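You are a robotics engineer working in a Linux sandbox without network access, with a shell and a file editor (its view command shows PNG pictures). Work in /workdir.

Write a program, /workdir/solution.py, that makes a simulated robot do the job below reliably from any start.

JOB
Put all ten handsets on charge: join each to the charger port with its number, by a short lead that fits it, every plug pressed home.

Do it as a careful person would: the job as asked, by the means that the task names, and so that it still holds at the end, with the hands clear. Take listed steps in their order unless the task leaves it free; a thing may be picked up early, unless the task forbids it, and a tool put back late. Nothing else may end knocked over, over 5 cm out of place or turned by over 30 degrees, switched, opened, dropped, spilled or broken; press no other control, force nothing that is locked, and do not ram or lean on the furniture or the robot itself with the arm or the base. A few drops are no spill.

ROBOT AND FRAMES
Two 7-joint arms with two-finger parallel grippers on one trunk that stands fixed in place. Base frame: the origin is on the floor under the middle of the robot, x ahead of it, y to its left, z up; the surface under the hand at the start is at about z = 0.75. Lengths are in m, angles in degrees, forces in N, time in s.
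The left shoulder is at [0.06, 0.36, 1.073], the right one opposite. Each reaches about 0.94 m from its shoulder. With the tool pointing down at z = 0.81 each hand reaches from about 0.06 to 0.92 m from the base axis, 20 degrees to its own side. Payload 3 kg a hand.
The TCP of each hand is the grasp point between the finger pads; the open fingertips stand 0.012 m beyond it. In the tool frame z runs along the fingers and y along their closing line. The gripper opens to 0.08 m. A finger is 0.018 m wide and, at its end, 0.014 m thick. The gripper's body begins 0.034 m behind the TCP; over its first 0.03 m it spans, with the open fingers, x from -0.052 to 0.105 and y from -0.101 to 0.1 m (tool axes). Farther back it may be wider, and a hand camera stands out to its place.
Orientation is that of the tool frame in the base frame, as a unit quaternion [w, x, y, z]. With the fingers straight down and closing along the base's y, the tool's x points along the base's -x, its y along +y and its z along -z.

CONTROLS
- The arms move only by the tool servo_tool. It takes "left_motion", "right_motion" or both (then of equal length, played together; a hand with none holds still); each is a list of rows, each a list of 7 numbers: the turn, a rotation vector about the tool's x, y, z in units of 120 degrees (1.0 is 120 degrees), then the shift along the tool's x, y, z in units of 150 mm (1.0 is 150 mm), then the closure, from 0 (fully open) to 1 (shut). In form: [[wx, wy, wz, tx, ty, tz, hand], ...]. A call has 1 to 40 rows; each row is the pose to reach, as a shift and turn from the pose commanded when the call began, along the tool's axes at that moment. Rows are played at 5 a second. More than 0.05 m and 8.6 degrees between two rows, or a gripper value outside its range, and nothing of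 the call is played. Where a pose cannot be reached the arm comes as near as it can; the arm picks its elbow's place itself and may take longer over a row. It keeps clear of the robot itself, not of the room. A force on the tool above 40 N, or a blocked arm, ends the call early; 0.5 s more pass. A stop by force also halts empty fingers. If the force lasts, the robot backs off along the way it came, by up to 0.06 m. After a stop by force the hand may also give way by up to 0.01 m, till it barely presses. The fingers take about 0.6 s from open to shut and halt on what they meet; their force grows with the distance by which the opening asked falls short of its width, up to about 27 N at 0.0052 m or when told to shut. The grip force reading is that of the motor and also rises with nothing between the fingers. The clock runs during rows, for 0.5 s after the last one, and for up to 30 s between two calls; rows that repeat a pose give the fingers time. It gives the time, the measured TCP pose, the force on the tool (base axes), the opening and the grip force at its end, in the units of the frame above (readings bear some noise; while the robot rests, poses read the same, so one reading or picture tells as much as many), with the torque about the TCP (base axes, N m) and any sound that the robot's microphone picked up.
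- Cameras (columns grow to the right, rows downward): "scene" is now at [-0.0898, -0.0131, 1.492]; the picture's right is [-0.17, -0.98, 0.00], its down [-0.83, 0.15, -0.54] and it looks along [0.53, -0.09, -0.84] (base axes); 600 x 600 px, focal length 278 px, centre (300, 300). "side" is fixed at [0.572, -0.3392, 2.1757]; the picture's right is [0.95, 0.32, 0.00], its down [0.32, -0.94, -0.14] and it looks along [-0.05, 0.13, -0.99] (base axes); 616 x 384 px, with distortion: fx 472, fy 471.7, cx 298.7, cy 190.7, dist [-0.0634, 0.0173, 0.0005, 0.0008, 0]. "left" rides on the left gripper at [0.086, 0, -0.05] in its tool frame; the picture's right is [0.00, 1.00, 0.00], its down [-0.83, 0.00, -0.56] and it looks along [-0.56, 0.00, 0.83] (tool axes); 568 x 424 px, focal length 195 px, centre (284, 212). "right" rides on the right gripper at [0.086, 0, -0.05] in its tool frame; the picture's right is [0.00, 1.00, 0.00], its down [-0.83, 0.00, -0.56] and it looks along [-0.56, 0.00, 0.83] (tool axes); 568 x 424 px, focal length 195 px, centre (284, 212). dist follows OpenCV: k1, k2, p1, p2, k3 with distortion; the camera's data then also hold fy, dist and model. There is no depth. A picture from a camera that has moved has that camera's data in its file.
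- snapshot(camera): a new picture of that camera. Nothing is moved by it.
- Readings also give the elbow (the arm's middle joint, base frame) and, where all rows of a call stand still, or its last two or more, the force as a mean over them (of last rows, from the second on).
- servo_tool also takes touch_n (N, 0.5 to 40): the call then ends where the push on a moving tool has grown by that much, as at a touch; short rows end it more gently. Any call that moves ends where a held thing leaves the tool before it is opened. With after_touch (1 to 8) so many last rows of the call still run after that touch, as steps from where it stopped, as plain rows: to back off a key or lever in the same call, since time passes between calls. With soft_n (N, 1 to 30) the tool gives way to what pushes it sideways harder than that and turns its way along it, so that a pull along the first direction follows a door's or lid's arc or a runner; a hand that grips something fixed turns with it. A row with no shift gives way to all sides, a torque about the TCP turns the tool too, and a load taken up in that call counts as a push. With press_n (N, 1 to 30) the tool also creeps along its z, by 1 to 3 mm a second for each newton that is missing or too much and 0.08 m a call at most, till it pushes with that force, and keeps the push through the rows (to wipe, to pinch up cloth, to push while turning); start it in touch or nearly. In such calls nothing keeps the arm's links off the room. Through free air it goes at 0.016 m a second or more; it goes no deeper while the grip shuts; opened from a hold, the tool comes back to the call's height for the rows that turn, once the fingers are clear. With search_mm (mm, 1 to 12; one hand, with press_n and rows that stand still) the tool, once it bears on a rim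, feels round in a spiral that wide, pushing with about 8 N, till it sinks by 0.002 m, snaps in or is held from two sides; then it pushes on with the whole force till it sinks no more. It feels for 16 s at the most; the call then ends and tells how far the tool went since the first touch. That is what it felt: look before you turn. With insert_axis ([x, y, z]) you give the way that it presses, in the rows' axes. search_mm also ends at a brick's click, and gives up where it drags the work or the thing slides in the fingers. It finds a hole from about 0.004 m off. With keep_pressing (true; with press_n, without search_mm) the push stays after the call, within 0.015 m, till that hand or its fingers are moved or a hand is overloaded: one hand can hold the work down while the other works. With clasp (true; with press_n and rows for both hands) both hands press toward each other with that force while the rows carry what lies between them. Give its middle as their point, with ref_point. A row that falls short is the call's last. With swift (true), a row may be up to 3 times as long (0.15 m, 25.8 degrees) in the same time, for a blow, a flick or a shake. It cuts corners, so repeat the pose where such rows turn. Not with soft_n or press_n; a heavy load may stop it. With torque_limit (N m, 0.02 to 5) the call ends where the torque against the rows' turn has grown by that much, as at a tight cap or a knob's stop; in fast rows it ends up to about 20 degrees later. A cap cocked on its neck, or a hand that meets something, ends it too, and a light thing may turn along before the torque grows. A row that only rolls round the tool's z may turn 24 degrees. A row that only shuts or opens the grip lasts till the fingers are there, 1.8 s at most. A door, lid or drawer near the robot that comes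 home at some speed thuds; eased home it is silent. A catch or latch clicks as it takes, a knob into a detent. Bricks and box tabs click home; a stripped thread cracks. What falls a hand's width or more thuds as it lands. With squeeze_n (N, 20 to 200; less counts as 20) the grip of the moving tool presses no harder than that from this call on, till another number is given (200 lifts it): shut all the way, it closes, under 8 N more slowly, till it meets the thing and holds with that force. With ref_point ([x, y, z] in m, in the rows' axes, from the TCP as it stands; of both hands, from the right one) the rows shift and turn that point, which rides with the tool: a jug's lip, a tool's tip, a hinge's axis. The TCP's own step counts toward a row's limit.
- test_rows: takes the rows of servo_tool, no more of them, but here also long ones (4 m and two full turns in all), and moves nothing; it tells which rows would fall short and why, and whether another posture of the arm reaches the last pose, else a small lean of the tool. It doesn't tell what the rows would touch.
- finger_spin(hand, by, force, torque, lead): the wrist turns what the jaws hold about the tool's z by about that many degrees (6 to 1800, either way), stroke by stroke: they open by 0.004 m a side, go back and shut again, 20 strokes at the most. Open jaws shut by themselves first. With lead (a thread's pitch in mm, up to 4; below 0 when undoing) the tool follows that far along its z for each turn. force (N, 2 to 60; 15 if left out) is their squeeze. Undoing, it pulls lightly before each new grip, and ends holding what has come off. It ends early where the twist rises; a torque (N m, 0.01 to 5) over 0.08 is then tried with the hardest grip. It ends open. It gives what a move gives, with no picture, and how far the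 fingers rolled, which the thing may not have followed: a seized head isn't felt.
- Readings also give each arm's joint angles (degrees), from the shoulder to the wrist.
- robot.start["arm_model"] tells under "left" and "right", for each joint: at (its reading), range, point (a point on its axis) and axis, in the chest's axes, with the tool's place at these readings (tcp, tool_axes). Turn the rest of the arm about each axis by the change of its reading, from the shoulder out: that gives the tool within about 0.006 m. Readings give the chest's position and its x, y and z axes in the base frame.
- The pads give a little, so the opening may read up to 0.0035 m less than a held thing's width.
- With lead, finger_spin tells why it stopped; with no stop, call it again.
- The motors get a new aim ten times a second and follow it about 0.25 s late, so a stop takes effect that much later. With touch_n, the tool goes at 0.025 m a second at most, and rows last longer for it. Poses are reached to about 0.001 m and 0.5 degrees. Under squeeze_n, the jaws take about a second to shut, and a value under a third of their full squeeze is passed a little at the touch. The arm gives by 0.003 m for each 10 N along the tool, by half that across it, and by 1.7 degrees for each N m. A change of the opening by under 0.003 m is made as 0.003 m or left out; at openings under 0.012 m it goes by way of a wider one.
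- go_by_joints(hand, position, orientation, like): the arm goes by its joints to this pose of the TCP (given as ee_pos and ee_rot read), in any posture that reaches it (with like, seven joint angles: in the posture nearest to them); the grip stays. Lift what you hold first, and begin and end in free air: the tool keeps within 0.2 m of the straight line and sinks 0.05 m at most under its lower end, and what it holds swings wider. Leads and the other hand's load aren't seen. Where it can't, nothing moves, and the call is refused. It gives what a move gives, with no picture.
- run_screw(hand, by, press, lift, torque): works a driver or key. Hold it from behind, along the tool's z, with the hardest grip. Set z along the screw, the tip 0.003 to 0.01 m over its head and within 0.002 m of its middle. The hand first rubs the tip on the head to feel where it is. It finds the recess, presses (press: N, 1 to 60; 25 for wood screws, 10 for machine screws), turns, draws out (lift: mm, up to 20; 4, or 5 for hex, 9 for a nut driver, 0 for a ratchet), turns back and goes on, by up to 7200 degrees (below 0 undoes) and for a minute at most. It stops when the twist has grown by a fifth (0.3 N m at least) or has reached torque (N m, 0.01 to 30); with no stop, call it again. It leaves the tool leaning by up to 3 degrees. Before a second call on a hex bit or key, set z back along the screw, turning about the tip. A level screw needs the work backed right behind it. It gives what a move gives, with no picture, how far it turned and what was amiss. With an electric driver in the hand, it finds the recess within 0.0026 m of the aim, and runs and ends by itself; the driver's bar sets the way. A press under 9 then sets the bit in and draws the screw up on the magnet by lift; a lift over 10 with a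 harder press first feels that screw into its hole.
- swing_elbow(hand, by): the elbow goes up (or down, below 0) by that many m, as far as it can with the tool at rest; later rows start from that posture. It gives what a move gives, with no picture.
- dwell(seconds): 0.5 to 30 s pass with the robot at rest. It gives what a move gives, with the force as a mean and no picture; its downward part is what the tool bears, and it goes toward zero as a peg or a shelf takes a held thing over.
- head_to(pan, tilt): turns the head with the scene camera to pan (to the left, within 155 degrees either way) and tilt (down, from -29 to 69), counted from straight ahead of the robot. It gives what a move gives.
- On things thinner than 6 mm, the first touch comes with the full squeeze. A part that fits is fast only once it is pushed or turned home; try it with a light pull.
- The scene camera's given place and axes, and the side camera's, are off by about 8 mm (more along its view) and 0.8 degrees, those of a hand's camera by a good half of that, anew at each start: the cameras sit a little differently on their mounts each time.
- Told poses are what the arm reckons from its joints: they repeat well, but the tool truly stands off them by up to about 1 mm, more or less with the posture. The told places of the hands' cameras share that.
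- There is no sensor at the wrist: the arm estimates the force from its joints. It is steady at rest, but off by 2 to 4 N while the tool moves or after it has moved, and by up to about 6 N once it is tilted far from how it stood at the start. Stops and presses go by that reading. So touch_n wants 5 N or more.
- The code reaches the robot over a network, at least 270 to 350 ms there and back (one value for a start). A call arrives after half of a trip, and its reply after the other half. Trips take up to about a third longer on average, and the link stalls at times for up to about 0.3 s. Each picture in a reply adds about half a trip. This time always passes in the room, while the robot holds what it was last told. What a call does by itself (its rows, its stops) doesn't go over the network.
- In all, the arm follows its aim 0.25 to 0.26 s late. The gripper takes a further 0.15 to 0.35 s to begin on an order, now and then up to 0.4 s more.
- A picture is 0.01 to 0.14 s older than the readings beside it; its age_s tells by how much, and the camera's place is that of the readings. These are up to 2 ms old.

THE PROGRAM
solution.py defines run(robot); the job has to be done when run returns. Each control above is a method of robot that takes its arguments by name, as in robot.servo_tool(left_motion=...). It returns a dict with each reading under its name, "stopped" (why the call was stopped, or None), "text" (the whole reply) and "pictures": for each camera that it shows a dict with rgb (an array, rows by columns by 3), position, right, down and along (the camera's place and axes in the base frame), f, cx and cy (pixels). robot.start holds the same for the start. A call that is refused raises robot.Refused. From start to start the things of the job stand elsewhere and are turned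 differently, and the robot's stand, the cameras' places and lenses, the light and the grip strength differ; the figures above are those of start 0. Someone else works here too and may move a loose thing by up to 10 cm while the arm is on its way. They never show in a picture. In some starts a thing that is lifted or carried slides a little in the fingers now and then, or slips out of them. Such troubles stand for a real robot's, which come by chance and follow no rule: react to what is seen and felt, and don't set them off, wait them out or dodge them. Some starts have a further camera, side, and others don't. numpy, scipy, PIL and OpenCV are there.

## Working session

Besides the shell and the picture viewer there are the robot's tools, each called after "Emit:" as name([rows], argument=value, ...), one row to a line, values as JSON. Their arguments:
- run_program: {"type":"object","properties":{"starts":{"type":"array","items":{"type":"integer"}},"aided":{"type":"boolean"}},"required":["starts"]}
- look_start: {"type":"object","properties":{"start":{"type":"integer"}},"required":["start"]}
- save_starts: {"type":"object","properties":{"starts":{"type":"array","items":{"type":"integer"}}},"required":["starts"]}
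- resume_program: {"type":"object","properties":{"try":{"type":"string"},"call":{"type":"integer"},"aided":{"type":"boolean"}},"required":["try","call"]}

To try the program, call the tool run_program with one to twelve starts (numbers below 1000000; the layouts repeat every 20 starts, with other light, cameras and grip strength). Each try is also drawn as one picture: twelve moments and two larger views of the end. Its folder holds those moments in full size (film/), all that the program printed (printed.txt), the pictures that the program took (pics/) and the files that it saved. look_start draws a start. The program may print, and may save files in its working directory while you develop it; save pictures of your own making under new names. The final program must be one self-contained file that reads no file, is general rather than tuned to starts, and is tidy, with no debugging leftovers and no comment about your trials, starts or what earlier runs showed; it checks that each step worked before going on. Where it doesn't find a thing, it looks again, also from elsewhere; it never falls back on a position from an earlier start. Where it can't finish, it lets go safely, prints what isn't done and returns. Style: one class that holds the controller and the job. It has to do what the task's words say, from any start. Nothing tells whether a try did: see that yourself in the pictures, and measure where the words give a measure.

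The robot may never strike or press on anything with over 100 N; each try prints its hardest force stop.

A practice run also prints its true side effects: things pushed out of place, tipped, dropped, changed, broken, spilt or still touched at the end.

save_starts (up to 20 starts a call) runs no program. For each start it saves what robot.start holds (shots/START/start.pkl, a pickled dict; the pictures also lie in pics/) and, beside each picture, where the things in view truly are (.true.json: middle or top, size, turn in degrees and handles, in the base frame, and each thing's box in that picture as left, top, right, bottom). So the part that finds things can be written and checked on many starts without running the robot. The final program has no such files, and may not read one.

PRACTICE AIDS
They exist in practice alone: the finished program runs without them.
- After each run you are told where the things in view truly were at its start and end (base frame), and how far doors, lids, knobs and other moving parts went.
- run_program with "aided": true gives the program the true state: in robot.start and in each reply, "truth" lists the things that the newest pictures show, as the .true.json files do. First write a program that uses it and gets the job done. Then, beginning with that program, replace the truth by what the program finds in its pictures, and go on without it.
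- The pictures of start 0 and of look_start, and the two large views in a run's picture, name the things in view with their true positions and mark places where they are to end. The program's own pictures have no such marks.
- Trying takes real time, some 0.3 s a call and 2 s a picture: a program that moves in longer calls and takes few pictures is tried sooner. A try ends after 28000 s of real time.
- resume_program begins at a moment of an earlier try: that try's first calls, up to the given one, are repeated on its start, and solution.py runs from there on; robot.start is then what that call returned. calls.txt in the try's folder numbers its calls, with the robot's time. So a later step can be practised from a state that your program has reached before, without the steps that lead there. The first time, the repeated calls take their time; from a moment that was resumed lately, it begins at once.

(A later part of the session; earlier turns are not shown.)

```bash
cd /workdir; cat src/d_ctl.py
```

```text
class Setback(Exception):
    """A step didn't work; the job may try it again."""


class Refusal(Setback):
    """The robot refused a call, and nothing has moved."""


class ChargingJob:
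    """The controller of both arms, and the job that they do."""

    def __init__(self, robot):
        self.robot = robot
        self.state = dict(robot.start)
        chest = np.array(self.state['chest position'])
        self.arms = {hand: arm_chain(self.state['arm_model'][hand], chest, SIDE[hand]) for hand in HANDS}
        self.opening = {hand: OPEN for hand in HANDS}
        self.held = {hand: None for hand in HANDS}
        self.mount = {hand: np.zeros(6) for hand in HANDS}      # each camera's true place, less the told one
        self.origin, self.yaw = np.zeros(3), 0.0                # of the station's frame
        self.slots = []
        self.heard = Counter()                                  # sounds: a plug snaps home and pops out
        self.doubts = []                                        # what is to be told at the end
        self.loose = {}                                         # plugs by the zone that they were last seen in
        self.changed = set(ZONES)                               # zones that want a new look
        self.tried = []                                         # (plug, pose) of grips that came to nothing

    # ------------------------------------------------------------ controller

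    def call(self, control, **arguments):
        try:
            reply = getattr(self.robot, control)(**arguments)
        except self.robot.Refused as refusal:
            raise Refusal(refusal) from refusal
        self.state.update(reply)
        self.heard.update(re.findall(r'\w+', ' '.join(re.findall(r'^heard:(.*)', reply['text'], re.M))))
        return reply

    def pose(self, hand):
        w, x, y, z = self.state[hand + '_ee_rot']
        return np.array(self.state[hand + '_ee_pos'], float), Rotation.from_quat([x, y, z, w]).as_matrix()

    def width(self, hand):
        return self.state[hand + '_gripper_width']

    def row(self, hand, p, R):
        p0, R0 = self.pose(hand)
        spin = np.degrees(Rotation.from_matrix(R0.T @ R).as_rotvec()) / 120
        return [float(v) for v in (*spin, *(R0.T @ (p - p0) / 0.15), 1 - self.opening[hand] / OPEN)]

    def trace(self, hand, way):
        """One pose for each row along straight lines through the poses of way."""
        poses = [self.pose(hand)]
        for p, R, *slow in way:
            p0, R0 = poses[-1]
            spin = Rotation.from_matrix(R0.T @ R).as_rotvec()
            count = int(max(np.linalg.norm(p - p0) / min([0.047, *slow]), angle_between(R0, R) / 8.3)) + 1
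            poses += [(p0 + (p - p0) * i / count, R0 @ Rotation.from_rotvec(spin * i / count).as_matrix())
                      for i in range(1, count + 1)]
        return poses[1:]

    def move(self, ways, strict=True, **guard):
        """Move each hand through its poses (p, R), or (p, R, length of a row) for a slower stretch.
        Unless strict, it will do if the arm comes as near as it can."""
        traces = {hand: self.trace(hand, way) for hand, way in ways.items()}
        length = max(map(len, traces.values()))
        traces = {hand: poses + poses[-1:] * (length - len(poses)) for hand, poses in traces.items()}
        while length:
            count = min(length, 40)
            for hand, poses in traces.items():
                beyond = [angle_between(self.pose(hand)[1], R) > 160 for _, R in poses[:count]]
                count = max(1, beyond.index(True)) if any(beyond) else count
            free = self.play({hand: poses[:count] for hand, poses in traces.items()}, **guard)
            for hand, poses in traces.items():
                if free and not self.stands_at(hand, poses[count - 1]):
                    self.play({hand: self.trace(hand, [(*poses[count - 1], 0.03)])[:40]}, **guard)
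                if not self.stands_at(hand, poses[count - 1]):
                    if strict:
                        raise Setback(f'the {hand} hand fell short of its aim')
                    return
            traces, length = {hand: poses[count:] for hand, poses in traces.items()}, length - count

    def play(self, traces, **guard):
        reply = self.call('servo_tool', **guard, **{hand + '_motion': [self.row(hand, *pose) for pose in poses]
                                                    for hand, poses in traces.items()})
        if reply['stopped'] and 'blocked' not in reply['stopped']:
            raise Setback(reply['stopped'])
        return not reply['stopped']

    def stands_at(self, hand, pose):
        p, R = self.pose(hand)
        return np.linalg.norm(p - pose[0]) < 0.02 and angle_between(R, pose[1]) < 6

    def grip(self, hand, opening):
        self.opening[hand] = opening
        self.move({hand: [self.pose(hand)]})
        return self.width(hand)

    def within_reach(self, hand, pose):
        """The pose, or the nearest one that the arm can take toward the middle of its reach."""
        outward = (pose[0] - self.arms[hand].points[0]) * [1, 1, 0]
        poses = ((pose[0] + (0.5 * unit(outward) - outward) * share, pose[1]) for share in np.arange(0, 0.7, 0.05))
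        return next((near for near in poses if self.strain(hand, near) < 0.6), pose)

    def above(self, hand, pose):
        """The poses that lead up from this one to where the hand is over everything, with room to turn."""
        top = pose if pose[0][2] > HIGH - 0.01 else self.within_reach(hand, at_height(pose, HIGH))
        u, v, z = self.local(top[0])
        poses = [pose, top, (self.place(min(u, BACK - 0.14), max(v, RIGHT + 0.14), z), pose[1])]
        return [pose] + [now for before, now in zip(poses, poses[1:]) if np.linalg.norm(now[0] - before[0]) > 0.01]

    def swing_to(self, hand, pose):
        """Go to a pose through free air by the joints, which also brings the elbow up."""
        found = posture(self.arms[hand], pose)
        x, y, z, w = Rotation.from_matrix(pose[1]).as_quat().tolist()
        try:
            reply = self.call('go_by_joints', hand=hand, position=pose[0].tolist(), orientation=[w, x, y, z],
                              **({'like': found.angles.tolist()} if found else {}))
            if reply['stopped']:
                raise Setback(reply['stopped'])
        except Refusal:
            self.move({hand: route(self.arms[hand], self.pose(hand), [], pose)})

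    def park(self, hand):
        pose = np.array([0.36, SIDE[hand] * 0.4, 1.4]), tool(SIDE[hand] * 130)
        if np.linalg.norm(self.pose(hand)[0] - pose[0]) > 0.03:
            self.move({hand: self.above(hand, self.pose(hand))[1:]}, strict=False)
            self.swing_to(hand, pose)

    def elbow_room(self, elbow):
        return gap(self.local(np.array([elbow])), WALLS) - 0.11

    def raise_elbow(self, hand):
        """Long turns of the wrist let the elbow sag aside: toward the wall, or to where it would swing right round
        on the next way down or up."""
        found = posture(self.arms[hand], self.pose(hand))
        if found and found.angles[1] < 20:
            cramped = self.elbow_room(self.state[hand + '_elbow']) < min(0.09, self.elbow_room(found.elbow) - 0.015)
            if cramped or abs(self.state[hand + '_joint angles'][2] - found.angles[2]) > 20:
                self.swing_to(hand, self.pose(hand))

    def travel(self, hand, pose):
        """Bring an empty hand to a pose: up, over everything, and down. A long way goes by the joints, unless
        their arc would meet the back wall."""
        self.park(OTHER[hand])
        rise, descent = self.above(hand, self.pose(hand)), self.above(hand, pose)[::-1]
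        across = route(self.arms[hand], rise[-1], [], descent[0])
        ends = self.local(np.array([rise[-1][0], descent[0][0]]))
        swings = len(across) > 8 and (ends[:, 0].min() < 0.03 or np.ptp(ends[:, 1]) < 0.2)
        self.move({hand: rise[1:] + ([] if swings else across)})
        if swings:
            self.swing_to(hand, descent[0])
        self.raise_elbow(hand)
        self.move({hand: descent[1:]})

    def look(self, hand):
        picture = self.call('snapshot', camera=hand)['pictures'][hand]
        told = np.array(picture['position']), np.column_stack([picture['right'], picture['down'], picture['along']])
        view = remounted(Thing(rgb=picture['rgb'], f=picture['f'], c=np.array([picture['cx'], picture['cy']]) - 0.5,
                               told=told, hand=hand, tool=self.pose(hand)), self.mount[hand])
        p, R = view.tool
        fingertips = project(view, p + R @ [0.011, 0, 0.013])[1]
        view.clear = np.zeros(view.rgb.shape[:2], np.uint8)
        view.clear[2:int(fingertips) - 2, 2:-2] = 1
        return view

    # ------------------------------------------------------------ the station

    def place(self, u, v, z):
        """A point of the station's frame, in the base frame."""
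        return self.origin + heading(self.yaw) * u + heading(self.yaw + 90) * v + Z * z

    def local(self, points):
        return (points - self.origin) @ np.column_stack([heading(self.yaw), heading(self.yaw + 90), Z])

    def sight_pads(self):
        """Where each camera sees its own finger pads, held up before the wall."""
        sightings = {}
        for x, z, lean in ((0.36, 1.33, 0), (0.4, 1.4, 20), (0.33, 1.25, -15)):
            hands = [hand for hand in HANDS if hand not in sightings]
            if hands:
                poses = {hand: (np.array([x, SIDE[hand] * 0.36, z]), tool(180, lean)) for hand in hands}
                self.move({hand: route(self.arms[hand], self.pose(hand), [], poses[hand]) for hand in hands})
            for hand in hands:
                view = self.look(hand)
                pixels = find_pads(view.rgb)
                if pixels is not None:
                    sightings[hand] = view, pixels
        return list(sightings.values())

    def calibrate(self, pads, ports):
        """Fit the cameras' mounts and the station's frame to the sightings of pads and ports."""
        def misses(x):
            mounts = dict(zip(HANDS, x[3:].reshape(2, 6)))
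            row = np.c_[placed(x[None, :3], port_row())[0], np.full(COUNT, PORT_Z)]
            parts = [mount / MOUNT_SPREAD for mount in mounts.values()]
            parts += [(project(remounted(view, mounts[view.hand]), view.tool[0] + PADS_AT @ view.tool[1].T) - pixels) / 0.4
                      for view, pixels in pads]
            parts += [(project(remounted(view, mounts[view.hand]), row[indices]) - pixels) / 0.5
                      for view, indices, pixels in ports]
            return np.concatenate([part.ravel() for part in parts])

        x = np.r_[self.origin[:2], self.yaw, self.mount['left'], self.mount['right']]
        x = least_squares(misses, x, loss='soft_l1', x_scale=np.r_[0.01, 0.01, 1, MOUNT_SPREAD, MOUNT_SPREAD]).x
        self.origin, self.yaw, self.mount = np.r_[x[:2], 0], x[2], dict(zip(HANDS, x[3:].reshape(2, 6)))

    def locate_charger(self):
        for eye in ((0.42, -0.12, 1.15), (0.4, -0.03, 1.18), (0.44, -0.22, 1.2)):
            self.move({'right': route(self.arms['right'], self.pose('right'), [], camera_pose(eye, 180, -20))})
            rough = find_charger(self.look('right'))
            if rough is not None:
                self.origin, self.yaw = np.r_[rough[:2], 0], rough[2]
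                return
        raise Setback('the charger was not found')

    def survey(self):
        """Find the station, its ports and the handsets' sockets, and true up the cameras on the way."""
        pads = self.sight_pads()
        self.calibrate(pads, [])
        self.locate_charger()
        views, ports = [], []
        for hand in ('right', 'left'):
            side = SIDE[hand]
            for v, yaw in ((-0.11, 180), (0, 180), (0, 110), (0.12, 180)):
                pose = self.within_reach(hand, camera_pose(self.place(0.03, side * v, 1.025), side * yaw, -15))
                if views and views[-1].hand == hand:
                    self.move({hand: [pose]}, strict=False)
                else:
                    self.travel(hand, pose)
                view = self.look(hand)
                near = [(i, p) for i, p in find_ports(view, np.r_[self.origin[:2], self.yaw]) if abs(p - view.p)[1] < 0.16]
                if len(near) > 3:
                    ports.append((view, [i for i, _ in near], project(view, [p for _, p in near])))
                views.append(view)
        if len({i for _, indices, _ in ports for i in indices}) < COUNT:
            raise Setback('not all ports were found')
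        self.calibrate(pads, ports)
        views = [remounted(view, self.mount[view.hand]) for view in views]
        self.slots = [self.find_slot(views, index, v) for index, (_, v) in enumerate(port_row())]

    def find_slot(self, views, index, v):
        """A port, the socket of the handset with its number, and the colour of the lead that fits that socket."""
        options = []
        for colour in COLOURS:
            holes = sight_hole(views, self.place(SOCKET_BACK, v, SOCKET_Z[colour]), colour, 0.005)
            holes = [(point, score) for point, score in holes if score > 0.2]
            if holes:
                options.append((sum(score for _, score in holes), colour, np.median([p for p, _ in holes], 0)))
        if not options:
            raise Setback(f'the socket of handset {index + 1} was not found')
        _, colour, socket = max(options, key=lambda option: option[0])
        return Thing(number=index + 1, v=v, port=self.place(0, v, PORT_Z), socket=socket, colour=colour,
                     ends_in=0, hanging=False)
```

```bash
cd /workdir; sed -n 1,360p src/e_job.py
```

```text
    # ------------------------------------------------------------ finding and taking plugs

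    def plugs_in(self, view, low, high, shapes, least=0.6):
        """The plugs that a view shows on the bench between two corners (u, v)."""
        corners = np.array([self.place(u, v, 0) for u in (low[0], high[0]) for v in (low[1], high[1])])
        plan = plan_view(view, corners.min(0), corners.max(0), TABLE + 0.004, 0.001)
        points = self.local(plan.points.reshape(-1, 3))
        bench = (points[:, 0] > FRONT) & (points[:, 0] < BACK - 0.006) & (points[:, 1] > RIGHT + 0.006) & (points[:, 1] < LEFT)
        bench &= ~hidden(self.local(view.p), points, np.vstack([STATION, STANDING_PLUGS]))
        plan.seen &= bench.reshape(plan.seen.shape)
        if plan.seen.mean() < 0.05:
            return []
        mark_leads(plan)
        plugs = [plug for plug in find_plugs(plan, shapes, min(least, 0.5)) if plug.score > least + 0.09 * plug.on_edge]
        for plug in plugs:
            points = covered(plug)
            u, v, _ = self.local(points).T
            plug.covered = points[(u < 0.01) | (abs(v - CORD) > 0.008)]
        return plugs

    def scan(self, zone, search=0):
        """Look at a zone of the bench; each further search looks from somewhere else, and takes poorer matches."""
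        hand, (u, v, z), lean, low, high = ZONES[zone]
        eye = self.place(u + (0, 0.02, -0.02)[search], v + (0, -0.06, 0.06)[search], z)
        self.opening[hand] = PINCH
        self.travel(hand, self.within_reach(hand, camera_pose(eye, 180, lean)))
        self.loose[zone] = self.plugs_in(self.look(hand), low, high, shapes_of(COLOURS), 0.6 - 0.07 * search)
        self.changed.discard(zone)
        return self.loose[zone]

    def others(self, plug):
        """The known plugs of other leads than this one's."""
        return [other for plugs in self.loose.values() for other in plugs if not one_lead(plug, other)]

    def disturb(self, points):
        """Note that leads near these points may have been moved."""
        spots = self.local(points)[:, :2]
        self.changed |= {zone for zone, (*_, low, high) in ZONES.items()
                         if ((spots > np.array(low) - 0.02) & (spots < np.array(high) + 0.02)).all(1).any()}

    def forget(self, plug):
        """Note that a plug's lead is taken from where it lay."""
        ends = [plug] + [end for plugs in self.loose.values() for end in plugs if one_lead(plug, end)]
        self.loose = {zone: [p for p in plugs if all(np.linalg.norm(p.middle - end.middle) > 0.01 for end in ends)]
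                      for zone, plugs in self.loose.items()}
        self.disturb(course(plug))

    def look_closely(self, hand, plug, grip):
        """Bring the hand over a grip and find its plug anew from there, if that shows from there."""
        self.tried.append((plug, grip.pose))
        self.opening[hand] = PINCH
        self.travel(hand, raised(grip.pose, 0.075))
        self.tried[-1] = plug, None
        view, spot = self.look(hand), self.local(plug.middle)[:2]
        plugs = self.plugs_in(view, spot - 0.16, spot + 0.16, shapes_of([plug.colour]), min(0.5, plug.score - 0.1))
        plugs = [p for p in plugs if np.linalg.norm(p.middle - plug.middle) < 0.015]
        ends = plug.middle + np.outer([-0.03, 0.025], heading(plug.yaw))
        if not plugs and sample(view.clear, project(view, ends)).all():
            raise Setback('the plug is not where it was seen')
        return plugs[0] if plugs and plugs[0].score > 0.6 else plug

    def standing_plugs(self):
        """Boxes round the plugs that are in their ports and sockets."""
        boxes = [[[-0.01, slot.v - 0.006, 0], [0.01, slot.v + 0.006, 0.82]] for slot in self.slots if slot.ends_in]
        boxes += [[[0.068, slot.v - 0.006, 0], [0.086, slot.v + 0.006, slot.socket[2] + 0.033]]
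                  for slot in self.slots if slot.ends_in == 2]
        return np.reshape(boxes, (-1, 2, 3))

    def strain(self, hand, pose):
        """0 for a pose that the arm takes with ease, more near a joint's end, a wall or the station, infinite
        where it can't take it."""
        found = posture(self.arms[hand], pose)
        if found is None or gap(self.local(found.wrist[None]), WALLS) < 0.075:
            return np.inf
        q, limits = found.angles, self.arms[hand].limits
        spare = np.minimum(q - limits[:, 0], limits[:, 1] - q) - [0, 0, 0, 5, 0, 0, 0]
        spare = min(spare.min(), q[3] - 22, 300 * self.elbow_room(found.elbow))
        room = gap(self.local(found.forearm), np.vstack([STATION, self.standing_plugs()])) - FOREARM_RADIUS
        return np.inf if spare < 3 or room < 0 else max(0, 12 - spare) / 10 + max(0, 0.02 - room) / 0.012

    def crowding(self, pose, opening=PINCH):
        """0 where a hand has room, more near the station or a finished lead, infinite where it would strike."""
        p, R = pose
        body, fingers = (self.local(p + points @ R.T) for points in (HAND_POINTS, finger_points(opening)))
        fixed = np.vstack([STATION, WALLS])
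        room = gap(body, fixed)
        if body[:, 2].min() < TABLE + 0.01 or room < 0.005 or gap(fingers, fixed) < 0.003:
            return np.inf
        if gap(body, self.standing_plugs()) < 0.003:
            return np.inf
        loops = [[[-0.012, slot.v - 0.03, 0], [0.09, slot.v + 0.03, 0.98]] for slot in self.slots if slot.ends_in == 2]
        return max(0, 0.018 - room) / 0.006 + max(0, 0.025 - gap(body, np.reshape(loops, (-1, 2, 3)))) / 0.02

    def trouble(self, hand, pose, top, opening=PINCH):
        """How awkward it is to bring a hand straight down to pose from the height top; infinite where it can't."""
        cost = self.crowding(pose, opening)
        return cost + (cost < np.inf and max(self.strain(hand, at_height(pose, z)) for z in (pose[0][2], 0.87, top)))

    def misses(self, plug):
        return sum(np.linalg.norm(plug.middle - other.middle) < 0.015 for other, _ in self.tried)

    def misgiving(self, plug, grip):
        """The cost of what lies under the fingers, and of having tried this grip before."""
        p, R = grip.pose
        return clutter(plug.plan, grip) + 3 * sum(np.linalg.norm(p - pose[0]) < 0.008 and angle_between(R, pose[1]) < 7
                                                  for _, pose in self.tried if pose)

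    def plan_pick(self, hand, plug, top):
        """The cost of the grip that a plug can be passed on from (the front of its body, camera ahead), and that grip."""
        options = []
        for skew in (0, -12, 12, -24, 24):
            grip = pinch_at(plug.face + heading(plug.yaw + skew) * GRIP_AHEAD, plug.yaw, PLUGS[plug.kind][1] / 2, skew=skew)
            options.append((abs(skew) / 12 + self.misgiving(plug, grip) + self.trouble(hand, grip.pose, top), grip))
        return min(options, key=lambda option: option[0])

    def plan_pinch(self, hands, plug, toward=0, length=0.22, near=None):
        """The cheapest of all grips on a plug or on this length of its cable, to lay it down pointing toward the
        left (1) or right (-1): (cost, hand, grip). Only upright fingers hold a cable."""
        skews = [0, -20, 20, -40, 40]
        options = [((skew / 28) ** 2 + abs(lean) / 25 + lift / 0.002,
                    pinch_at(plug.middle, plug.yaw, PLUGS[plug.kind][1] / 2, side, skew, lean, lift))
                   for side, skew, lean, lift in grid([0, 180], skews + [-52, 52, -62, 62], [0, -12, 10, 18, -28], [0, 0.003])
                   if not lift or abs(lean) < 15 and plug.kind != 'white']
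        options += [(4 + len(self.tried) + 0.05 * i + (skew / 28) ** 2 + abs(lean) / 5,
                     pinch_at(np.r_[plug.cable[i, :2], 0], plug.cable[i, 2] + 180, 0.0035, side, skew, lean))
                    for i in range(3, min(len(plug.cable) - 2, int(length / CABLE_STEP)), 2)
                    for side, skew, lean in grid([0, 180], skews + [-55, 55, -69, 69], [0, -10, 10])]
        if near:
            options = [(cost + angle_between(near.pose[1], grip.pose[1]) / 45, grip) for cost, grip in options]
        best = np.inf, None, None
        for cost, grip in sorted(options, key=lambda option: option[0]):
            if cost >= best[0]:
                break
            cost += self.misgiving(plug, grip)
            for hand in hands:
                # Each wrist lays a lead down best with its camera toward its own side.
                total = cost + 1.5 * (SIDE[hand] * toward * heading(grip.side)[0] < 0)
                total += 0.3 * (SIDE[hand] * self.local(grip.pose[0])[1] < 0)
                if total < best[0]:
                    total += self.trouble(hand, grip.pose, CARRY, grip.opening)
                    best = min(best, (total, hand, grip), key=lambda option: option[0])
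        return best

    def pinch(self, hand, plug, grip):
        """Lower the hand to a grip on the bench, and shut it."""
        pose = grip.pose
        self.tried[-1] = plug, pose
        self.opening[hand] = grip.opening
        way = route(self.arms[hand], self.pose(hand), [], raised(pose, 0.075))
        if len(way) > 4:        # a long turn down here would sweep through the finished leads
            self.travel(hand, way[-1])
            way = []
        self.move({hand: way + [(*raised(pose, 0.02), 0.025)]})
        self.move({hand: [(*raised(pose, 0.003), 0.004), (*pose, 0.002)]}, touch_n=14)
        if np.linalg.norm(self.pose(hand)[0] - pose[0]) > 0.004:
            raise Setback('the fingers did not get down to the bench')
        if self.grip(hand, 0) < 0.0004:
            raise Setback('the fingers shut on nothing')

    def grasp(self, plug, toward, length=0.22):
        """Take hold of a plug or its cable in any way; gives the hand and its grip."""
        cost, hand, grip = self.plan_pinch(HANDS, plug, toward, length)
        if grip:
            seen = self.look_closely(hand, plug, grip)
            new_cost, _, new_grip = self.plan_pinch([hand], seen, toward, length, grip)
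            if new_cost < cost + 3 or np.linalg.norm(seen.middle - plug.middle) > 0.004:
                plug, grip = seen, new_grip
        if grip is None:
            raise Setback('the lead cannot be reached as it lies')
        self.pinch(hand, plug, grip)
        return hand, grip

    def pick(self, hand, plug, top):
        """Take a plug by the front of its body, ready to be passed on; False where a close look shows no room."""
        kind = plug.kind
        plug = self.look_closely(hand, plug, self.plan_pick(hand, plug, top)[1])
        cost, grip = self.plan_pick(hand, plug, top)
        if cost > 8:
            return False
        self.pinch(hand, plug, grip)
        (p, R), width = self.pose(hand), self.width(hand)
        _, broad, thick, *_ = PLUGS[kind]
        rolled = max(0, width + PAD_GIVE - broad)       # onto its corners, a plug is wider and stands higher
        height = thick + 2.4 * rolled if by_edges(kind, width) else broad
        face = np.array([R[:, 0] @ (plug.face - p), 0, p[2] - TABLE - height / 2])
        self.held[hand] = Thing(kind=kind, face=face, along=X, width=width)
        askew = kind == 'wide' and thick + 0.0005 < width < broad - 0.002
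        if askew or not holds(kind, width):
            raise Setback('the plug does not lie squarely in the fingers')
        return True

    def check_hold(self, hand):
        if abs(self.width(hand) - self.held[hand].width) > 0.0015:
            raise Setback('the plug has slipped')

    # ------------------------------------------------------------ carrying leads

    def drawing_way(self, hand):
        """The rising way that draws a lead out from under another, as far as the arm can follow it: beside the
        station outward and forward, before it toward the middle."""
        p, R = self.pose(hand)
        u, v, z = self.local(p)
        lane = np.sign(v) * np.clip(abs(v), 0.31, 0.38)
        beside = u > 0.03 or u > -0.06 and abs(v) > 0.22
        corners = np.array([(u, v), (u, lane), (min(u, -0.04), lane)] if beside else [(u, v), (STRIP, 0.8 * v), (STRIP, -v)])
        gone = np.r_[0, np.cumsum(np.linalg.norm(np.diff(corners, axis=0), axis=1))]
        poses = [(self.place(*(np.interp(s, gone, column) for column in corners.T), z + 0.035 + 0.9 * s), R)
                 for s in np.arange(0.03, 0.28, 0.03)]
        return list(takewhile(lambda pose: self.strain(hand, pose) < 0.8, poses))

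    def tangled(self, plug):
        """Whether another lead may lie across this one. Lifted on the spot, it would take that one along."""
        return len(plug.covered) or any(other.colour == plug.colour and contact(plug, other) for other in self.others(plug))

    def carry_to_front(self, hand, pose, tangled=False):
        """Lift a lead and bring it round the station to a pose in front."""
        arm = self.arms[hand]
        way = [(*raised(self.pose(hand), 0.035), 0.015), *(self.drawing_way(hand) if tangled else [])]
        u, v, _ = self.local(way[-1][0])
        start, via = at_height(way[-1], CARRY), []
        if u > -0.06:
            aside = max(np.sign(v) * max(abs(v), 0.29), RIGHT + 0.14)
            start, via = (self.place(min(u, BACK - 0.14), aside, CARRY), start[1]), [self.place(STRIP, aside, CARRY)]
        way.append((*at_height(way[-1], max(way[-1][0][2], 0.99)), 0.035))

        def arched(near):       # the arm folds up too tightly unless it passes high before its own shoulder
            arch = min(0.41 - np.linalg.norm((near[0] - arm.points[0])[:2]), np.linalg.norm(near[0] - pose[0]))
            return raised(near, np.clip(arch, 0, 0.08))

        way.append((*arched(start), 0.04))
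        turned_first = start[0], tool(tilt_and_yaw(arm, pose)[3])
        turn, rest = np.diff([tilt_and_yaw(arm, near)[3] for near in (start, turned_first, pose)])
        if SIDE[hand] * start[0][1] > 0.25 and abs(turn) > 60 and abs(rest) < 1:
            self.move({hand: way})      # a long turn before the shoulder would swing the elbow out to the wall
            way, start = [], turned_first
            self.swing_to(hand, arched(start))
        self.move({hand: way + [(*arched(near), 0.04) for near in route(arm, start, via, pose, 0.035)]})
        self.raise_elbow(hand)

    def plan_laying(self, hand, grip, spots, lying, rise, picker=None):
        """Where a hand begins and ends laying a lead down: at the cheapest of the spots (cost, point, heading) that
        is clear of the points lying there and that the picker can get at, from so far over and beside it."""
        options = [(cost + max(0, 0.06 - distances(point[None], lying)[0]) / 0.01 + abs(lean - grip.lean) / 30,
                    point, yaw, lean) for cost, point, yaw in spots for lean in sorted({0, grip.lean})]
        best = np.inf, None, None
        for cost, point, yaw, lean in sorted(options, key=lambda option: option[0]):
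            if cost >= best[0]:
                break
            end = raised(pinch_pose(point, yaw + grip.side, lean), 0.002 + grip.lift + 0.00035 * abs(lean - grip.lean))
            start = min(((end[0] + rise, tool(yaw + grip.side + turn, lean)) for turn in (0, -25, 25)),
                        key=lambda pose: self.strain(hand, pose))
            cost += self.trouble(hand, end, 0.8) + self.strain(hand, start)
            cost += min(3, self.strain(hand, (end[0] + rise / 2, end[1])))
            if picker:
                cost += min(8, self.trouble(picker, pinch_pose(point + heading(yaw) * 0.02, yaw, 0), CARRY))
            best = min(best, (cost, start, end), key=lambda option: option[0])
        if best[1] is None:
            raise Setback('there is no place to lay the lead')
        return best[1:]

    def lay_down(self, hand, end):
        self.move({hand: route(self.arms[hand], self.pose(hand), [], raised(end, 0.02), 0.03)})
        with suppress(Setback):     # the lead may meet the bench early
            self.move({hand: [(*end, 0.005)]}, touch_n=14)
        self.grip(hand, self.width(hand) + 0.013)

    def plan_drag(self, hand, pose, plug, lying):
        """The shift that draws a lead along the bench to where there is room at its plug, keeping it clear of the
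        points lying there, of the station and of the bench's edge."""
        def cost(shift):
            swept = np.vstack([course(plug)[::2] + shift * share for share in (0.4, 0.7, 1, 1)])
            u, v, z = self.local(swept).T
            return (max(0, gap(self.local(plug.middle[None] + shift), ROOMY)) / 0.02 + np.linalg.norm(shift) / 0.15
                    + min(3, (distances(swept, lying) < 0.015).sum() / 8) + 8 * (gap(np.c_[u, v, z], STATION) < 0.004)
                    + max(0, FRONT + 0.03 - u.min(), v.max() - LEFT) / 0.008)

        def trouble(shift):
            poses = [(pose[0] + shift * share, pose[1]) for share in (0.25, 0.5, 0.75, 1)]
            return max(self.crowding(p, 0.016) for p in poses) / 2 + 2 * max(self.strain(hand, p) for p in poses[1::2])

        shifts = grid(np.arange(-0.2, 0.16, 0.025), np.arange(-0.2, 0.21, 0.025), [0])
        _, best = cheapest([(cost(shift), shift) for shift in shifts if 0.045 < np.linalg.norm(shift) < 0.22], trouble)
        if best is None:
            raise Setback('there is no room to draw the lead out')
        return best[0]

    def fetch(self, plug, picker):
        """Bring a lead to the front of the station and lay it along the charger, the wide plug toward the picker's
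        side. A lead that is held by its cable, or by a plug's corners, is just drawn some way along the bench."""
        wide = plug.kind == 'wide'
        toward = SIDE[picker] if wide else -np.sign(self.local(plug.middle)[1])
        hand, grip = self.grasp(plug, toward)
        lying, tangled = np.vstack([np.zeros((0, 3)), *map(course, self.others(plug))]), self.tangled(plug)
        self.forget(plug)
        if not 0.0045 < self.width(hand) < 0.019:
            p, R = raised(self.pose(hand), 0.02)
            shift = self.plan_drag(hand, (p, R), plug, lying)
            self.move({hand: [(p, R, 0.01), (p + shift, R, 0.025), (p + shift - Z * 0.012, R)]}, strict=False)
            self.grip(hand, self.width(hand) + 0.014)
            point = plug.middle + shift
            self.disturb(course(plug) + shift)
        else:
            spots = [(abs(turn) / 50 + abs(v - toward * (0.05 if wide else 0.15)) / 0.3,
                      self.place(-0.125, v, 0), self.yaw + toward * (95 + turn))
                     for v, turn in grid(np.arange(-0.17, 0.3, 0.025), [0, 20, -25]) if v - toward * 0.3 < LEFT]
            rise = self.place(0.025, -toward * 0.2, CARRY - 0.045 - TABLE) - self.origin
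            start, end = self.plan_laying(hand, grip, spots, lying, rise, wide and picker)
            self.carry_to_front(hand, start, tangled)
            self.lay_down(hand, end)
            far_end = end[0] - heading(self.yaw + 90) * toward * 0.25
            point = self.place(STRIP, 0.1, 0) if wide else far_end
            self.disturb(np.array([end[0], far_end]))
        spot = self.local(point)[:2]
        self.scan(min(ZONES, key=lambda zone: np.linalg.norm(spot - np.mean(ZONES[zone][3:], 0))))

    def take_lead(self, hand, colour):
        """End with the wide plug of a lead of this colour in the hand; gives whether that lay tangled.
        On edge, the two plugs of a lead look much alike, so such a plug is first laid down anew."""
        for fetches in range(8):
            plug = self.choose_plug(colour)
            ready = plug.kind == 'wide' and (fetches > 1 or not plug.on_edge)
            if ready and self.plan_pick(hand, plug, CARRY)[0] < 3 + 0.5 * fetches and self.pick(hand, plug, CARRY):
                tangled = self.tangled(plug)
                self.forget(plug)
                return tangled
            self.fetch(plug, hand)
        raise Setback('no lead could be laid ready')

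    def rank(self, plug):
        """Leads are taken from the front to the back: sooner where they lie in the way of the work or on top of a
        black lead, which is wanted early, and later where they lie under another or were tried in vain."""
        ends = [end for plugs in self.loose.values() for end in plugs if one_lead(plug, end)]
        u, v, _ = self.local(np.vstack([course(end) for end in (plug, *ends)])).T
        before, beside = ((u < -0.02) & (v > -0.11) & (v < 0.17)).any(), u[1] < -0.02 and v[1] > 0
        on_black = any(other.colour == 'black' and (distances(other.covered, course(plug)) < 0.005).any()
                       for other in self.others(plug))
        unready = plug.kind != 'wide' or plug.on_edge
        small_ones = sum(other.kind != 'wide' for other, _ in self.tried)
        return (u[1] - max(0.7 * before, 0.15 * beside, 0.3 * on_black) + 0.5 * (len(plug.covered) > 0)
                + (0.25 if before else 0.8) * unready + 0.3 * max(0, self.misses(plug) - 1)
                + 0.9 * small_ones * (plug.kind != 'wide') + 3 * max(0, 0.65 - plug.score))

    def choose_plug(self, colour):
        """A plug of this colour that a hand can get at, from a fresh look."""
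        for search in range(3):
            for _ in range(len(ZONES) + 1):
                seen = [(self.rank(plug), zone, plug) for zone, plugs in self.loose.items() for plug in plugs
                        if plug.colour == colour]
                seen += [(0.3 if zone in self.loose and zone != 'front' else -1, zone, None)
                         for zone in ZONES if zone in self.changed]
                for _, zone, plug in sorted(seen, key=lambda entry: entry[0]):
                    if zone in self.changed:
                        self.scan(zone, search)
                        break
                    if self.plan_pinch(HANDS, plug)[0] < 15 + 5 * search:
                        return plug
                else:
                    break
            self.loose, self.changed = {}, set(ZONES)
```

```bash
cd /workdir; sed -n 360,710p src/e_job.py; cat src/z_run.py
```

```text
            self.loose, self.changed = {}, set(ZONES)
        raise Setback(f'no loose {colour} lead was found')

    # ------------------------------------------------------------ plugging in

    def plan_meeting(self, giver, options):
        """The giver's pose for the cheapest of the options (cost, place, heading and downward slope of its plug)."""
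        held, taker, best = self.held[giver], OTHER[giver], (np.inf, None)
        for cost, point, yaw, slope in sorted(options, key=lambda option: option[0]):
            if cost >= best[0]:
                break
            R = tool(yaw, slope)
            pose = point - R @ held.face, R
            waiting, *_, (p, S, _) = taking_way(pose, held)
            for hand, near in ((taker, (p, S)), (taker, waiting), (giver, pose)):
                cost += self.crowding(near) + 3 * self.strain(hand, near) if cost < best[0] else 0
            if held.kind != 'wide' and cost < best[0]:
                cost += max(self.crowding(turned((p, S), p, S[:, 2], turn)) for turn in (30, 50, 70, 90))
            best = min(best, (cost, pose), key=lambda option: option[0])
        if best[1] is None:
            raise Setback('the hands have no room to meet')
        return best[1]

    def shut_squarely(self, hand, held):
        """Shut the fingers on the flats of a small plug that the other hand holds. The first grip is across that
        hand's, which trues a plug that was picked up aslant. Where it is too wide, it tells how to turn the next."""
        p, R = self.pose(hand)
        turns, openings = [0, 90], [held.width]
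        for _ in range(4):
            self.opening[hand] = 0.024
            if len(turns) > 2:
                self.grip(hand, 0.024)
            self.move({hand: [turned((p, R), p, R[:, 2], turns[-1])]})
            openings.append(self.grip(hand, 0))
            if by_flats(held.kind, openings[-1]):
                break
            turns.append(flats_at(held.kind, turns, openings))
        return openings[-1]

    def hand_over(self, giver):
        """Pass the plug to the other hand, whose fingers then lie along it."""
        taker, held = OTHER[giver], self.held[giver]
        self.check_hold(giver)
        waiting, *approach, last = taking_way(self.pose(giver), held)
        self.opening[taker] = PINCH
        self.swing_to(taker, self.within_reach(taker, at_height(waiting, max(waiting[0][2], HIGH))))
        self.move({taker: [waiting, *approach]})
        self.move({taker: [last]}, touch_n=10)
        self.check_hold(giver)
        width = self.grip(taker, 0) if held.kind == 'wide' else self.shut_squarely(taker, held)
        if not holds(held.kind, width) or held.kind != 'black' and by_edges(held.kind, width):
            raise Setback('the plug was not taken over')
        (p, R), (q, S) = self.pose(giver), self.pose(taker)
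        self.held[taker] = Thing(kind=held.kind, face=S.T @ (p + R @ held.face - q) * [1, 0, 1],
                                 along=unit(S.T @ R[:, 0] * [1, 0, 1]), width=width)
        self.held[giver], self.tried = None, []
        self.grip(giver, PINCH)
        away = p + R @ [0.025, 0, -0.06], R
        self.move({giver: [(p + R @ [0.015, 0, -0.01], R, 0.015), away, raised(away, 0.08)]}, strict=False)
        self.check_hold(taker)
        self.park(giver)

    def press(self, hand, poses, **how):
        """Press the held plug straight down through these poses; gives how far a search let it sink, and whether
        that came to an end by itself."""
        reply = self.call('servo_tool', **{hand + '_motion': [self.row(hand, *pose) for pose in poses]},
                          insert_axis=(-self.pose(hand)[1][2]).tolist(), **how)
        if not reply['stopped']:        # the hand's aim still lies below it, by as much as the arm gave
            self.move({hand: [raised(self.pose(hand), 0.0004 * self.state[hand + '_force'][2])]})
        went = re.search(r'first touch.*\[.*,(.*)\]', reply['text'])
        return -float(went.group(1)) if went else 0.0, bool(reply['stopped'])

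    def press_home(self, hand, hole, yaw):
        """Feel the held plug into the hole under it and press it till it snaps. One that jams on the way has slipped
        round between the pads: where the hole was felt tells how far, and it is rocked about that lean. A search
        that runs out may have crept in unnoticed. Where no hole is felt, the next attempt allows for another slip."""
        held, snaps = self.held[hand], self.heard['snap']
        tip, guesses = PLUGS[held.kind][3], list(SLIPS)
        for attempt in range(len(SLIPS)):
            slip = guesses.pop(0)
            self.check_hold(hand)
            seated = upright(held, hole, self.yaw + yaw, slip)
            self.move({hand: [(*raised(seated, tip + 0.008), 0.006)]})
            sunk, noticed = self.press(hand, [self.pose(hand)] * 10, press_n=10 if attempt else 20, search_mm=5)
            p, R = self.pose(hand) if noticed else at_height(seated, self.pose(hand)[0][2])
            off = seated[0] - p
            if self.heard['snap'] == snaps and sunk > 0.0015 and off[2] < 0.007 and abs(off @ R[:, 1]) < 0.0045:
                felt = np.clip(np.degrees(off @ heading(self.yaw + yaw) / TIP_LEVER), -14, 14)
                leans = np.r_[0, felt / 2, felt + 6 * np.sin(np.linspace(0, 2 * np.pi, 13))]
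                self.move({hand: [(p, R, 0.003)]})
                self.press(hand, [turned((p, R), hole, R[:, 1], -lean) for lean in leans], press_n=22)
                if abs(felt) > 4:
                    guesses.insert(0, slip + felt)
            if self.heard['snap'] > snaps:
                return
            self.move({hand: [(*at_height(self.pose(hand), seated[0][2] + tip + 0.012), 0.005)]})
        raise Setback('the plug did not go home')

    def let_go(self, hand, back=0.0, aside=0.0):
        """Open the fingers round a seated plug, draw them back from its cable by so much, and lift them away,
        on the way going so far to the left."""
        self.held[hand] = None
        self.grip(hand, 0.026)
        p, R = self.pose(hand)
        p, up, left = p - R[:, 0] * back, -R[:, 2], heading(self.yaw + 90) * aside
        clear = min([(p + left + up * 0.14, R), (p + left + Z * 0.14, R)], key=lambda pose: self.strain(hand, pose) > 0.6)
        way = [(p + up * 0.003, R, 0.01), (p + up * 0.04, R, 0.012)] + [(p + left + up * 0.055, R, 0.012)] * bool(aside)
        self.move({hand: way + [(*clear, 0.03)]}, strict=False)

    def leave_port(self, hand, slot):
        """Let go of a wide plug. The cable of a tall handset next to it can slide behind the block on the gripper's
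        back, and would be torn out on the way up: so the hand leaves toward the other side."""
        tall = [other.number - slot.number for other in self.slots if other.ends_in == 2 and other.colour == 'white']
        self.let_go(hand, aside=0.07 * ((1 in tall) - (-1 in tall)))

    def trailing_way(self, hand, slot, held, u=-0.09):
        """The poses by which a hand trails its lead along the bench, from u, and brings the wide plug over a port."""
        way = [min((upright(held, self.place(du, slot.v + dv, z), self.yaw + 180, slip) for slip in (0, -10, -20)),
                   key=lambda pose: self.strain(hand, pose))
               for du, dv, z in ((u, 0.16, 1.03), (u / 2 - 0.02, 0.085, 0.925), (-0.04, 0.01, 0.82))]
        return way + [upright(held, slot.port + Z * 0.02, self.yaw + 180)]

    def taker(self, slot):
        """The hand that brings a wide plug to this slot's port: the left one, unless that is a strain on it."""
        def effort(hand):
            way = [min(3, self.strain(hand, pose)) for pose in self.trailing_way(hand, slot, wide_hold())]
            return 2 * self.strain(hand, upright(wide_hold(), slot.port, self.yaw + 180)) + np.mean(way)

        return min(HANDS, key=lambda hand: effort(hand) + 0.3 * (hand == 'right'))

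    def seat_wide(self, hand, slot, u=-0.09):
        """Trail the held lead along the bench, from u, and press its wide plug into the port."""
        start, *trail, over = self.trailing_way(hand, slot, self.held[hand], u)
        self.move({hand: route(self.arms[hand], self.pose(hand), [], start, 0.03)})
        self.raise_elbow(hand)
        self.move({hand: [(*pose, 0.025) for pose in trail] + [(*over, 0.015)]})
        self.press_home(hand, slot.port, 180)
        slot.ends_in, slot.grip = 1, self.held[hand].width
        self.leave_port(hand, slot)

    def plug_in_wide(self, slot):
        giver = OTHER[self.taker(slot)]
        tangled, side = self.take_lead(giver, slot.colour), SIDE[giver]
        options = [(abs(u + 0.1) / 0.03 + abs(y) / 0.05, self.place(u, 0, CARRY - 0.03) * [1, 0, 1] + Y * side * y,
                    side * 90, 45) for u, y in grid([-0.125, -0.1, -0.075], [0.06, 0.03, 0, -0.03])]
        self.carry_to_front(giver, self.plan_meeting(giver, options), tangled)
        self.hand_over(giver)
        self.seat_wide(OTHER[giver], slot)

    def lay_anew(self, slot, u):
        """Pull the wide plug out again and put it back, so that the lead's free end comes to lie elsewhere.
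        It takes a deep grip, or the pull draws the plug out of the fingers. These come from the front: from above
        they would fold the cable down into the grip."""
        hand, held = self.taker(slot), wide_hold(0.005)
        p, R = upright(held, slot.port, self.yaw + 180)
        before = p - heading(self.yaw) * 0.045 + Z * 0.003
        self.opening[hand] = 0.024
        self.travel(hand, self.within_reach(hand, (before + Z * 0.12, R)))
        self.move({hand: [(before, R, 0.02)]}, strict=False)
        self.move({hand: [(p, R, 0.005)]}, touch_n=14)
        held.width = self.grip(hand, 0)
        if not PLUGS['wide'][2] - 0.0016 < held.width < slot.grip + 0.0004:
            slot.ends_in = int(held.width > 0.0004)
            self.leave_port(hand, slot)
            raise Setback('the wide plug was not caught cleanly')
        pops = self.heard['pop']
        with suppress(Setback):
            self.move({hand: [(p + Z * 0.03, R, 0.004)]})
        if self.heard['pop'] == pops:
            self.leave_port(hand, slot)
            raise Setback('the wide plug did not come out')
        slot.ends_in, self.heard['pop'], self.held[hand], self.tried = 0, pops, held, []
        start, middle, *_ = self.trailing_way(hand, slot, held, u)
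        self.move({hand: [(*middle, 0.012), (*raised(start, 0.06), 0.03)]})
        self.seat_wide(hand, slot, u)

    def lay_out(self, slot, plug):
        """Move the free end of a lead in its port to a clear spot where it can be picked up."""
        marked = plug.plan.points[::3, ::3][plug.plan.marks[::3, ::3, 2] > 0.7]
        lying = marked[distances(marked, course(plug)) > 0.012]
        spots = [(abs(u + 0.115) / 0.05 + abs(v - 0.12) / 0.08 + abs(yaw - 105) / 50, self.place(u, slot.v + v, 0), self.yaw + yaw)
                 for u, v, yaw in grid([-0.15, -0.125, -0.1, -0.075], [0.04, 0.08, 0.12, 0.16], [85, 105, 130])
                 if np.hypot(u, v) < 0.185]
        hand, grip = self.grasp(plug, 1, 0.04)
        start, end = self.plan_laying(hand, grip, spots, lying, Z * 0.05, 'left')
        lifted = raised(self.pose(hand), 0.05)
        self.move({hand: [(*lifted, 0.015)] + route(self.arms[hand], lifted, [], start, 0.025)})
        self.lay_down(hand, end)

    def find_free_end(self, slot):
        """The small plug of the lead in this slot's port, or None. Other leads may lie about there."""
        def doubt(plug):
            known = any(np.linalg.norm(plug.middle - p.middle) < 0.006 for plugs in self.loose.values() for p in plugs)
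            loose = any((distances(course(plug), course(p)) < 0.004).sum() > 10 for p in seen if p.kind == 'wide')
            inward = (plug.face - slot.port) @ heading(plug.yaw) < 0
            return distances(slot.port[None], course(plug))[0] + 0.1 * inward + 0.15 * known + 0.3 * loose

        shapes = [(slot.colour, False, slot.colour), (slot.colour, True, slot.colour), ('wide', False, slot.colour)]
        for u, v in ((-0.12, 0.1), (-0.12, -0.03), (-0.1, 0.2)):
            self.opening['left'] = PINCH
            self.travel('left', self.within_reach('left', camera_pose(self.place(u, slot.v + v, 1.03), 180, -20)))
            seen = self.plugs_in(self.look('left'), (FRONT, slot.v - 0.25), (0.05, slot.v + 0.3), shapes)
            ends = [p for p in seen if p.kind != 'wide' and np.linalg.norm(p.face - slot.port) < 0.29 and doubt(p) < 0.25]
            if ends:
                return min(ends, key=lambda plug: doubt(plug) - 0.3 * plug.score)
        return None

    def take_free_end(self, slot):
        for u in (None, None, -0.115, None, -0.065, None):
            plug = self.find_free_end(slot)
            if plug and self.plan_pick('left', plug, 0.9)[0] + 3 * self.misses(plug) < 6 and self.pick('left', plug, 0.9):
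                return
            if plug and u is None and self.plan_pinch(HANDS, plug, 1, 0.04)[0] < 18:
                self.lay_out(slot, plug)
            else:
                self.lay_anew(slot, u or -0.09)
        raise Setback('the free end does not come to lie within reach')

    def meetings_near(self, slot):
        """Where a lead that is held by its port may change hands, with slack and its cable in line."""
        options = []
        for u, v, z, yaw, slope in grid([-0.12, -0.09, -0.06], [0.07, 0.1], [0.88, 0.91, 0.94], [90, 105, 120, 135], [45, 60]):
            span = np.linalg.norm([u, v, z - PORT_Z - 0.032] - tool(yaw, slope)[:, 0] * 0.032)
            askew = abs(np.degrees(np.arctan2(v, u)) - yaw)
            if span < 0.185:
                options.append((span / 0.03 + askew / 40 + slope / 30, self.place(u, slot.v + v, z), self.yaw + yaw, slope))
        return options

    def plug_in_small(self, slot):
        self.take_free_end(slot)
        start = raised(self.pose('left'), 0.04)
        meeting = self.plan_meeting('left', self.meetings_near(slot))
        self.move({'left': [(*start, 0.015)] + route(self.arms['left'], start, [], meeting, 0.03)})
        self.hand_over('left')
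        arm, held = self.arms['right'], self.held['right']
        over = upright(held, self.place(-0.02, slot.v + 0.03, 0.945), self.yaw + 200)
        end = upright(held, np.r_[slot.socket[:2], 0.935], self.yaw + 180)
        self.move({'right': route(arm, self.pose('right'), [], over, 0.03) + route(arm, over, [], end, 0.03)})
        self.press_home('right', slot.socket, 180)
        slot.ends_in = 2
        self.let_go('right', back=0.016)

    # ------------------------------------------------------------ the job

    def set_down(self, hand, slot):
        """Lay what the hand holds on the bench in front of the charger. A plug that points along the fingers is let
        go aslant, with the cable hanging from the lower side: it could catch on a finger otherwise."""
        arm, held, side = self.arms[hand], self.held[hand], SIDE[hand]
        passed_on = held and held.along[2] > 0.5
        toward = 1 if slot.ends_in else -side if passed_on else side
        point = self.place(-0.125, slot.v + 0.12, 0) if slot.ends_in else self.place(STRIP, 0, 0) * X + Y * toward * 0.05
        ends = ([(point + Z * 0.82, tool(side * yaw, lean)) for lean in (45, 30, 15) for yaw in (90, 65)] if passed_on
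                else [raised(pinch_pose(point, side * yaw, 0), 0.004) for yaw in (100, 130)])
        end = min(ends, key=lambda pose: self.strain(hand, pose))
        top = raised(end, 0.05) if slot.ends_in else at_height((end[0] - Y * toward * 0.18, end[1]), CARRY - 0.02)
        if passed_on or slot.ends_in:
            start = raised(self.pose(hand), 0.03)
            u, v, z = self.local(start[0])
            via = [self.place(-0.07, v + 0.04, max(z, 0.9))] if u > -0.04 else []
            self.move({hand: [(*start, 0.01)] + route(arm, start, via, top, 0.025)}, strict=False)
        else:
            self.carry_to_front(hand, top)
        self.lay_down(hand, end)
        self.grip(hand, OPEN if passed_on else PINCH)

    def recover(self, slot):
        """After a setback: put down what is held, and take both hands out of the way."""
        for hand in sorted(HANDS, key=lambda hand: self.held[hand] is not None):
            with suppress(Setback):
                if self.opening[hand] == 0 and self.width(hand) > 0.001 and self.pose(hand)[0][2] > TABLE + 0.03:
                    if self.held[hand] or not self.held[OTHER[hand]]:
                        self.set_down(hand, slot)
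            self.held[hand] = None
            with suppress(Setback):
                self.grip(hand, max(self.opening[hand], 0.026))
                p, R = self.pose(hand)
                if p[2] < 1.3:
                    self.move({hand: [(p - R[:, 2] * 0.09, R, 0.02)]}, strict=False)
            with suppress(Setback):
                self.park(hand)
        self.changed = set(ZONES)

    def inspect(self):
        """A plug was heard to pop out: see which of the holes that were filled shows again. A wide plug that hangs
        from its handset is out of the hands' reach."""
        def bareness(slot, end):
            point, kind = ((slot.port, 'wide'), (slot.socket, slot.colour))[end]
            return np.median([score for _, score in sight_hole(views, point, kind, 0.003)] or [0])

        views = []
        for v in (-0.19, -0.12, -0.05, 0.05, 0.12, 0.19):
            hand = 'left' if v > 0 else 'right'
            self.opening[hand] = PINCH
            self.travel(hand, self.within_reach(hand, at_height(camera_pose(self.place(0.03, v, 0), 180, -15), HIGH)))
            views.append(self.look(hand))
        self.heard['pop'] -= 1
        filled = [(slot, end) for slot in self.slots for end in range(slot.ends_in) if not slot.hanging]
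        slot, end = max(filled, key=lambda hole: bareness(*hole), default=(None, 0))
        if slot is None or bareness(slot, end) < 0.2:
            self.doubts.append('A plug was heard to come out, but no empty hole was seen.')
        elif end == slot.ends_in - 1:
            slot.ends_in = end
        else:
            slot.hanging = True

    def order(self):
        """From the right, but each handset after the lower ones near it: its plug would be in the hand's way."""
        waiting, order = self.slots[::-1], []
        while waiting:
            order.append(next(slot for slot in waiting if not any(
                abs(other.number - slot.number) <= 2 and other.socket[2] < slot.socket[2] - 0.01 for other in waiting)))
            waiting = [slot for slot in waiting if slot is not order[-1]]
        return order

    def connect(self, slot):
        for _ in range(8):
            try:
                if self.heard['pop']:
                    self.inspect()
                if slot.ends_in == 2:
                    return
                (self.plug_in_small if slot.ends_in else self.plug_in_wide)(slot)
            except Setback as setback:
                print(f'handset {slot.number}: {setback}')
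                self.recover(slot)

    def work(self):
        for _ in range(3):
            try:
                self.survey()
                break
            except Setback as setback:
                print(f'survey: {setback}')
        for _ in range(2):
            for slot in self.order():
                self.connect(slot)
        for hand in HANDS:
            with suppress(Setback):
                self.park(hand)
        done = [slot.number for slot in self.slots if slot.ends_in == 2 and not slot.hanging]
        missing = [number for number in range(1, COUNT + 1) if number not in done]
        print(f'Not on charge: handsets {missing}.' if missing else 'All plugs were pressed home.', *self.doubts)


def run(robot):
    ChargingJob(robot).work()
```

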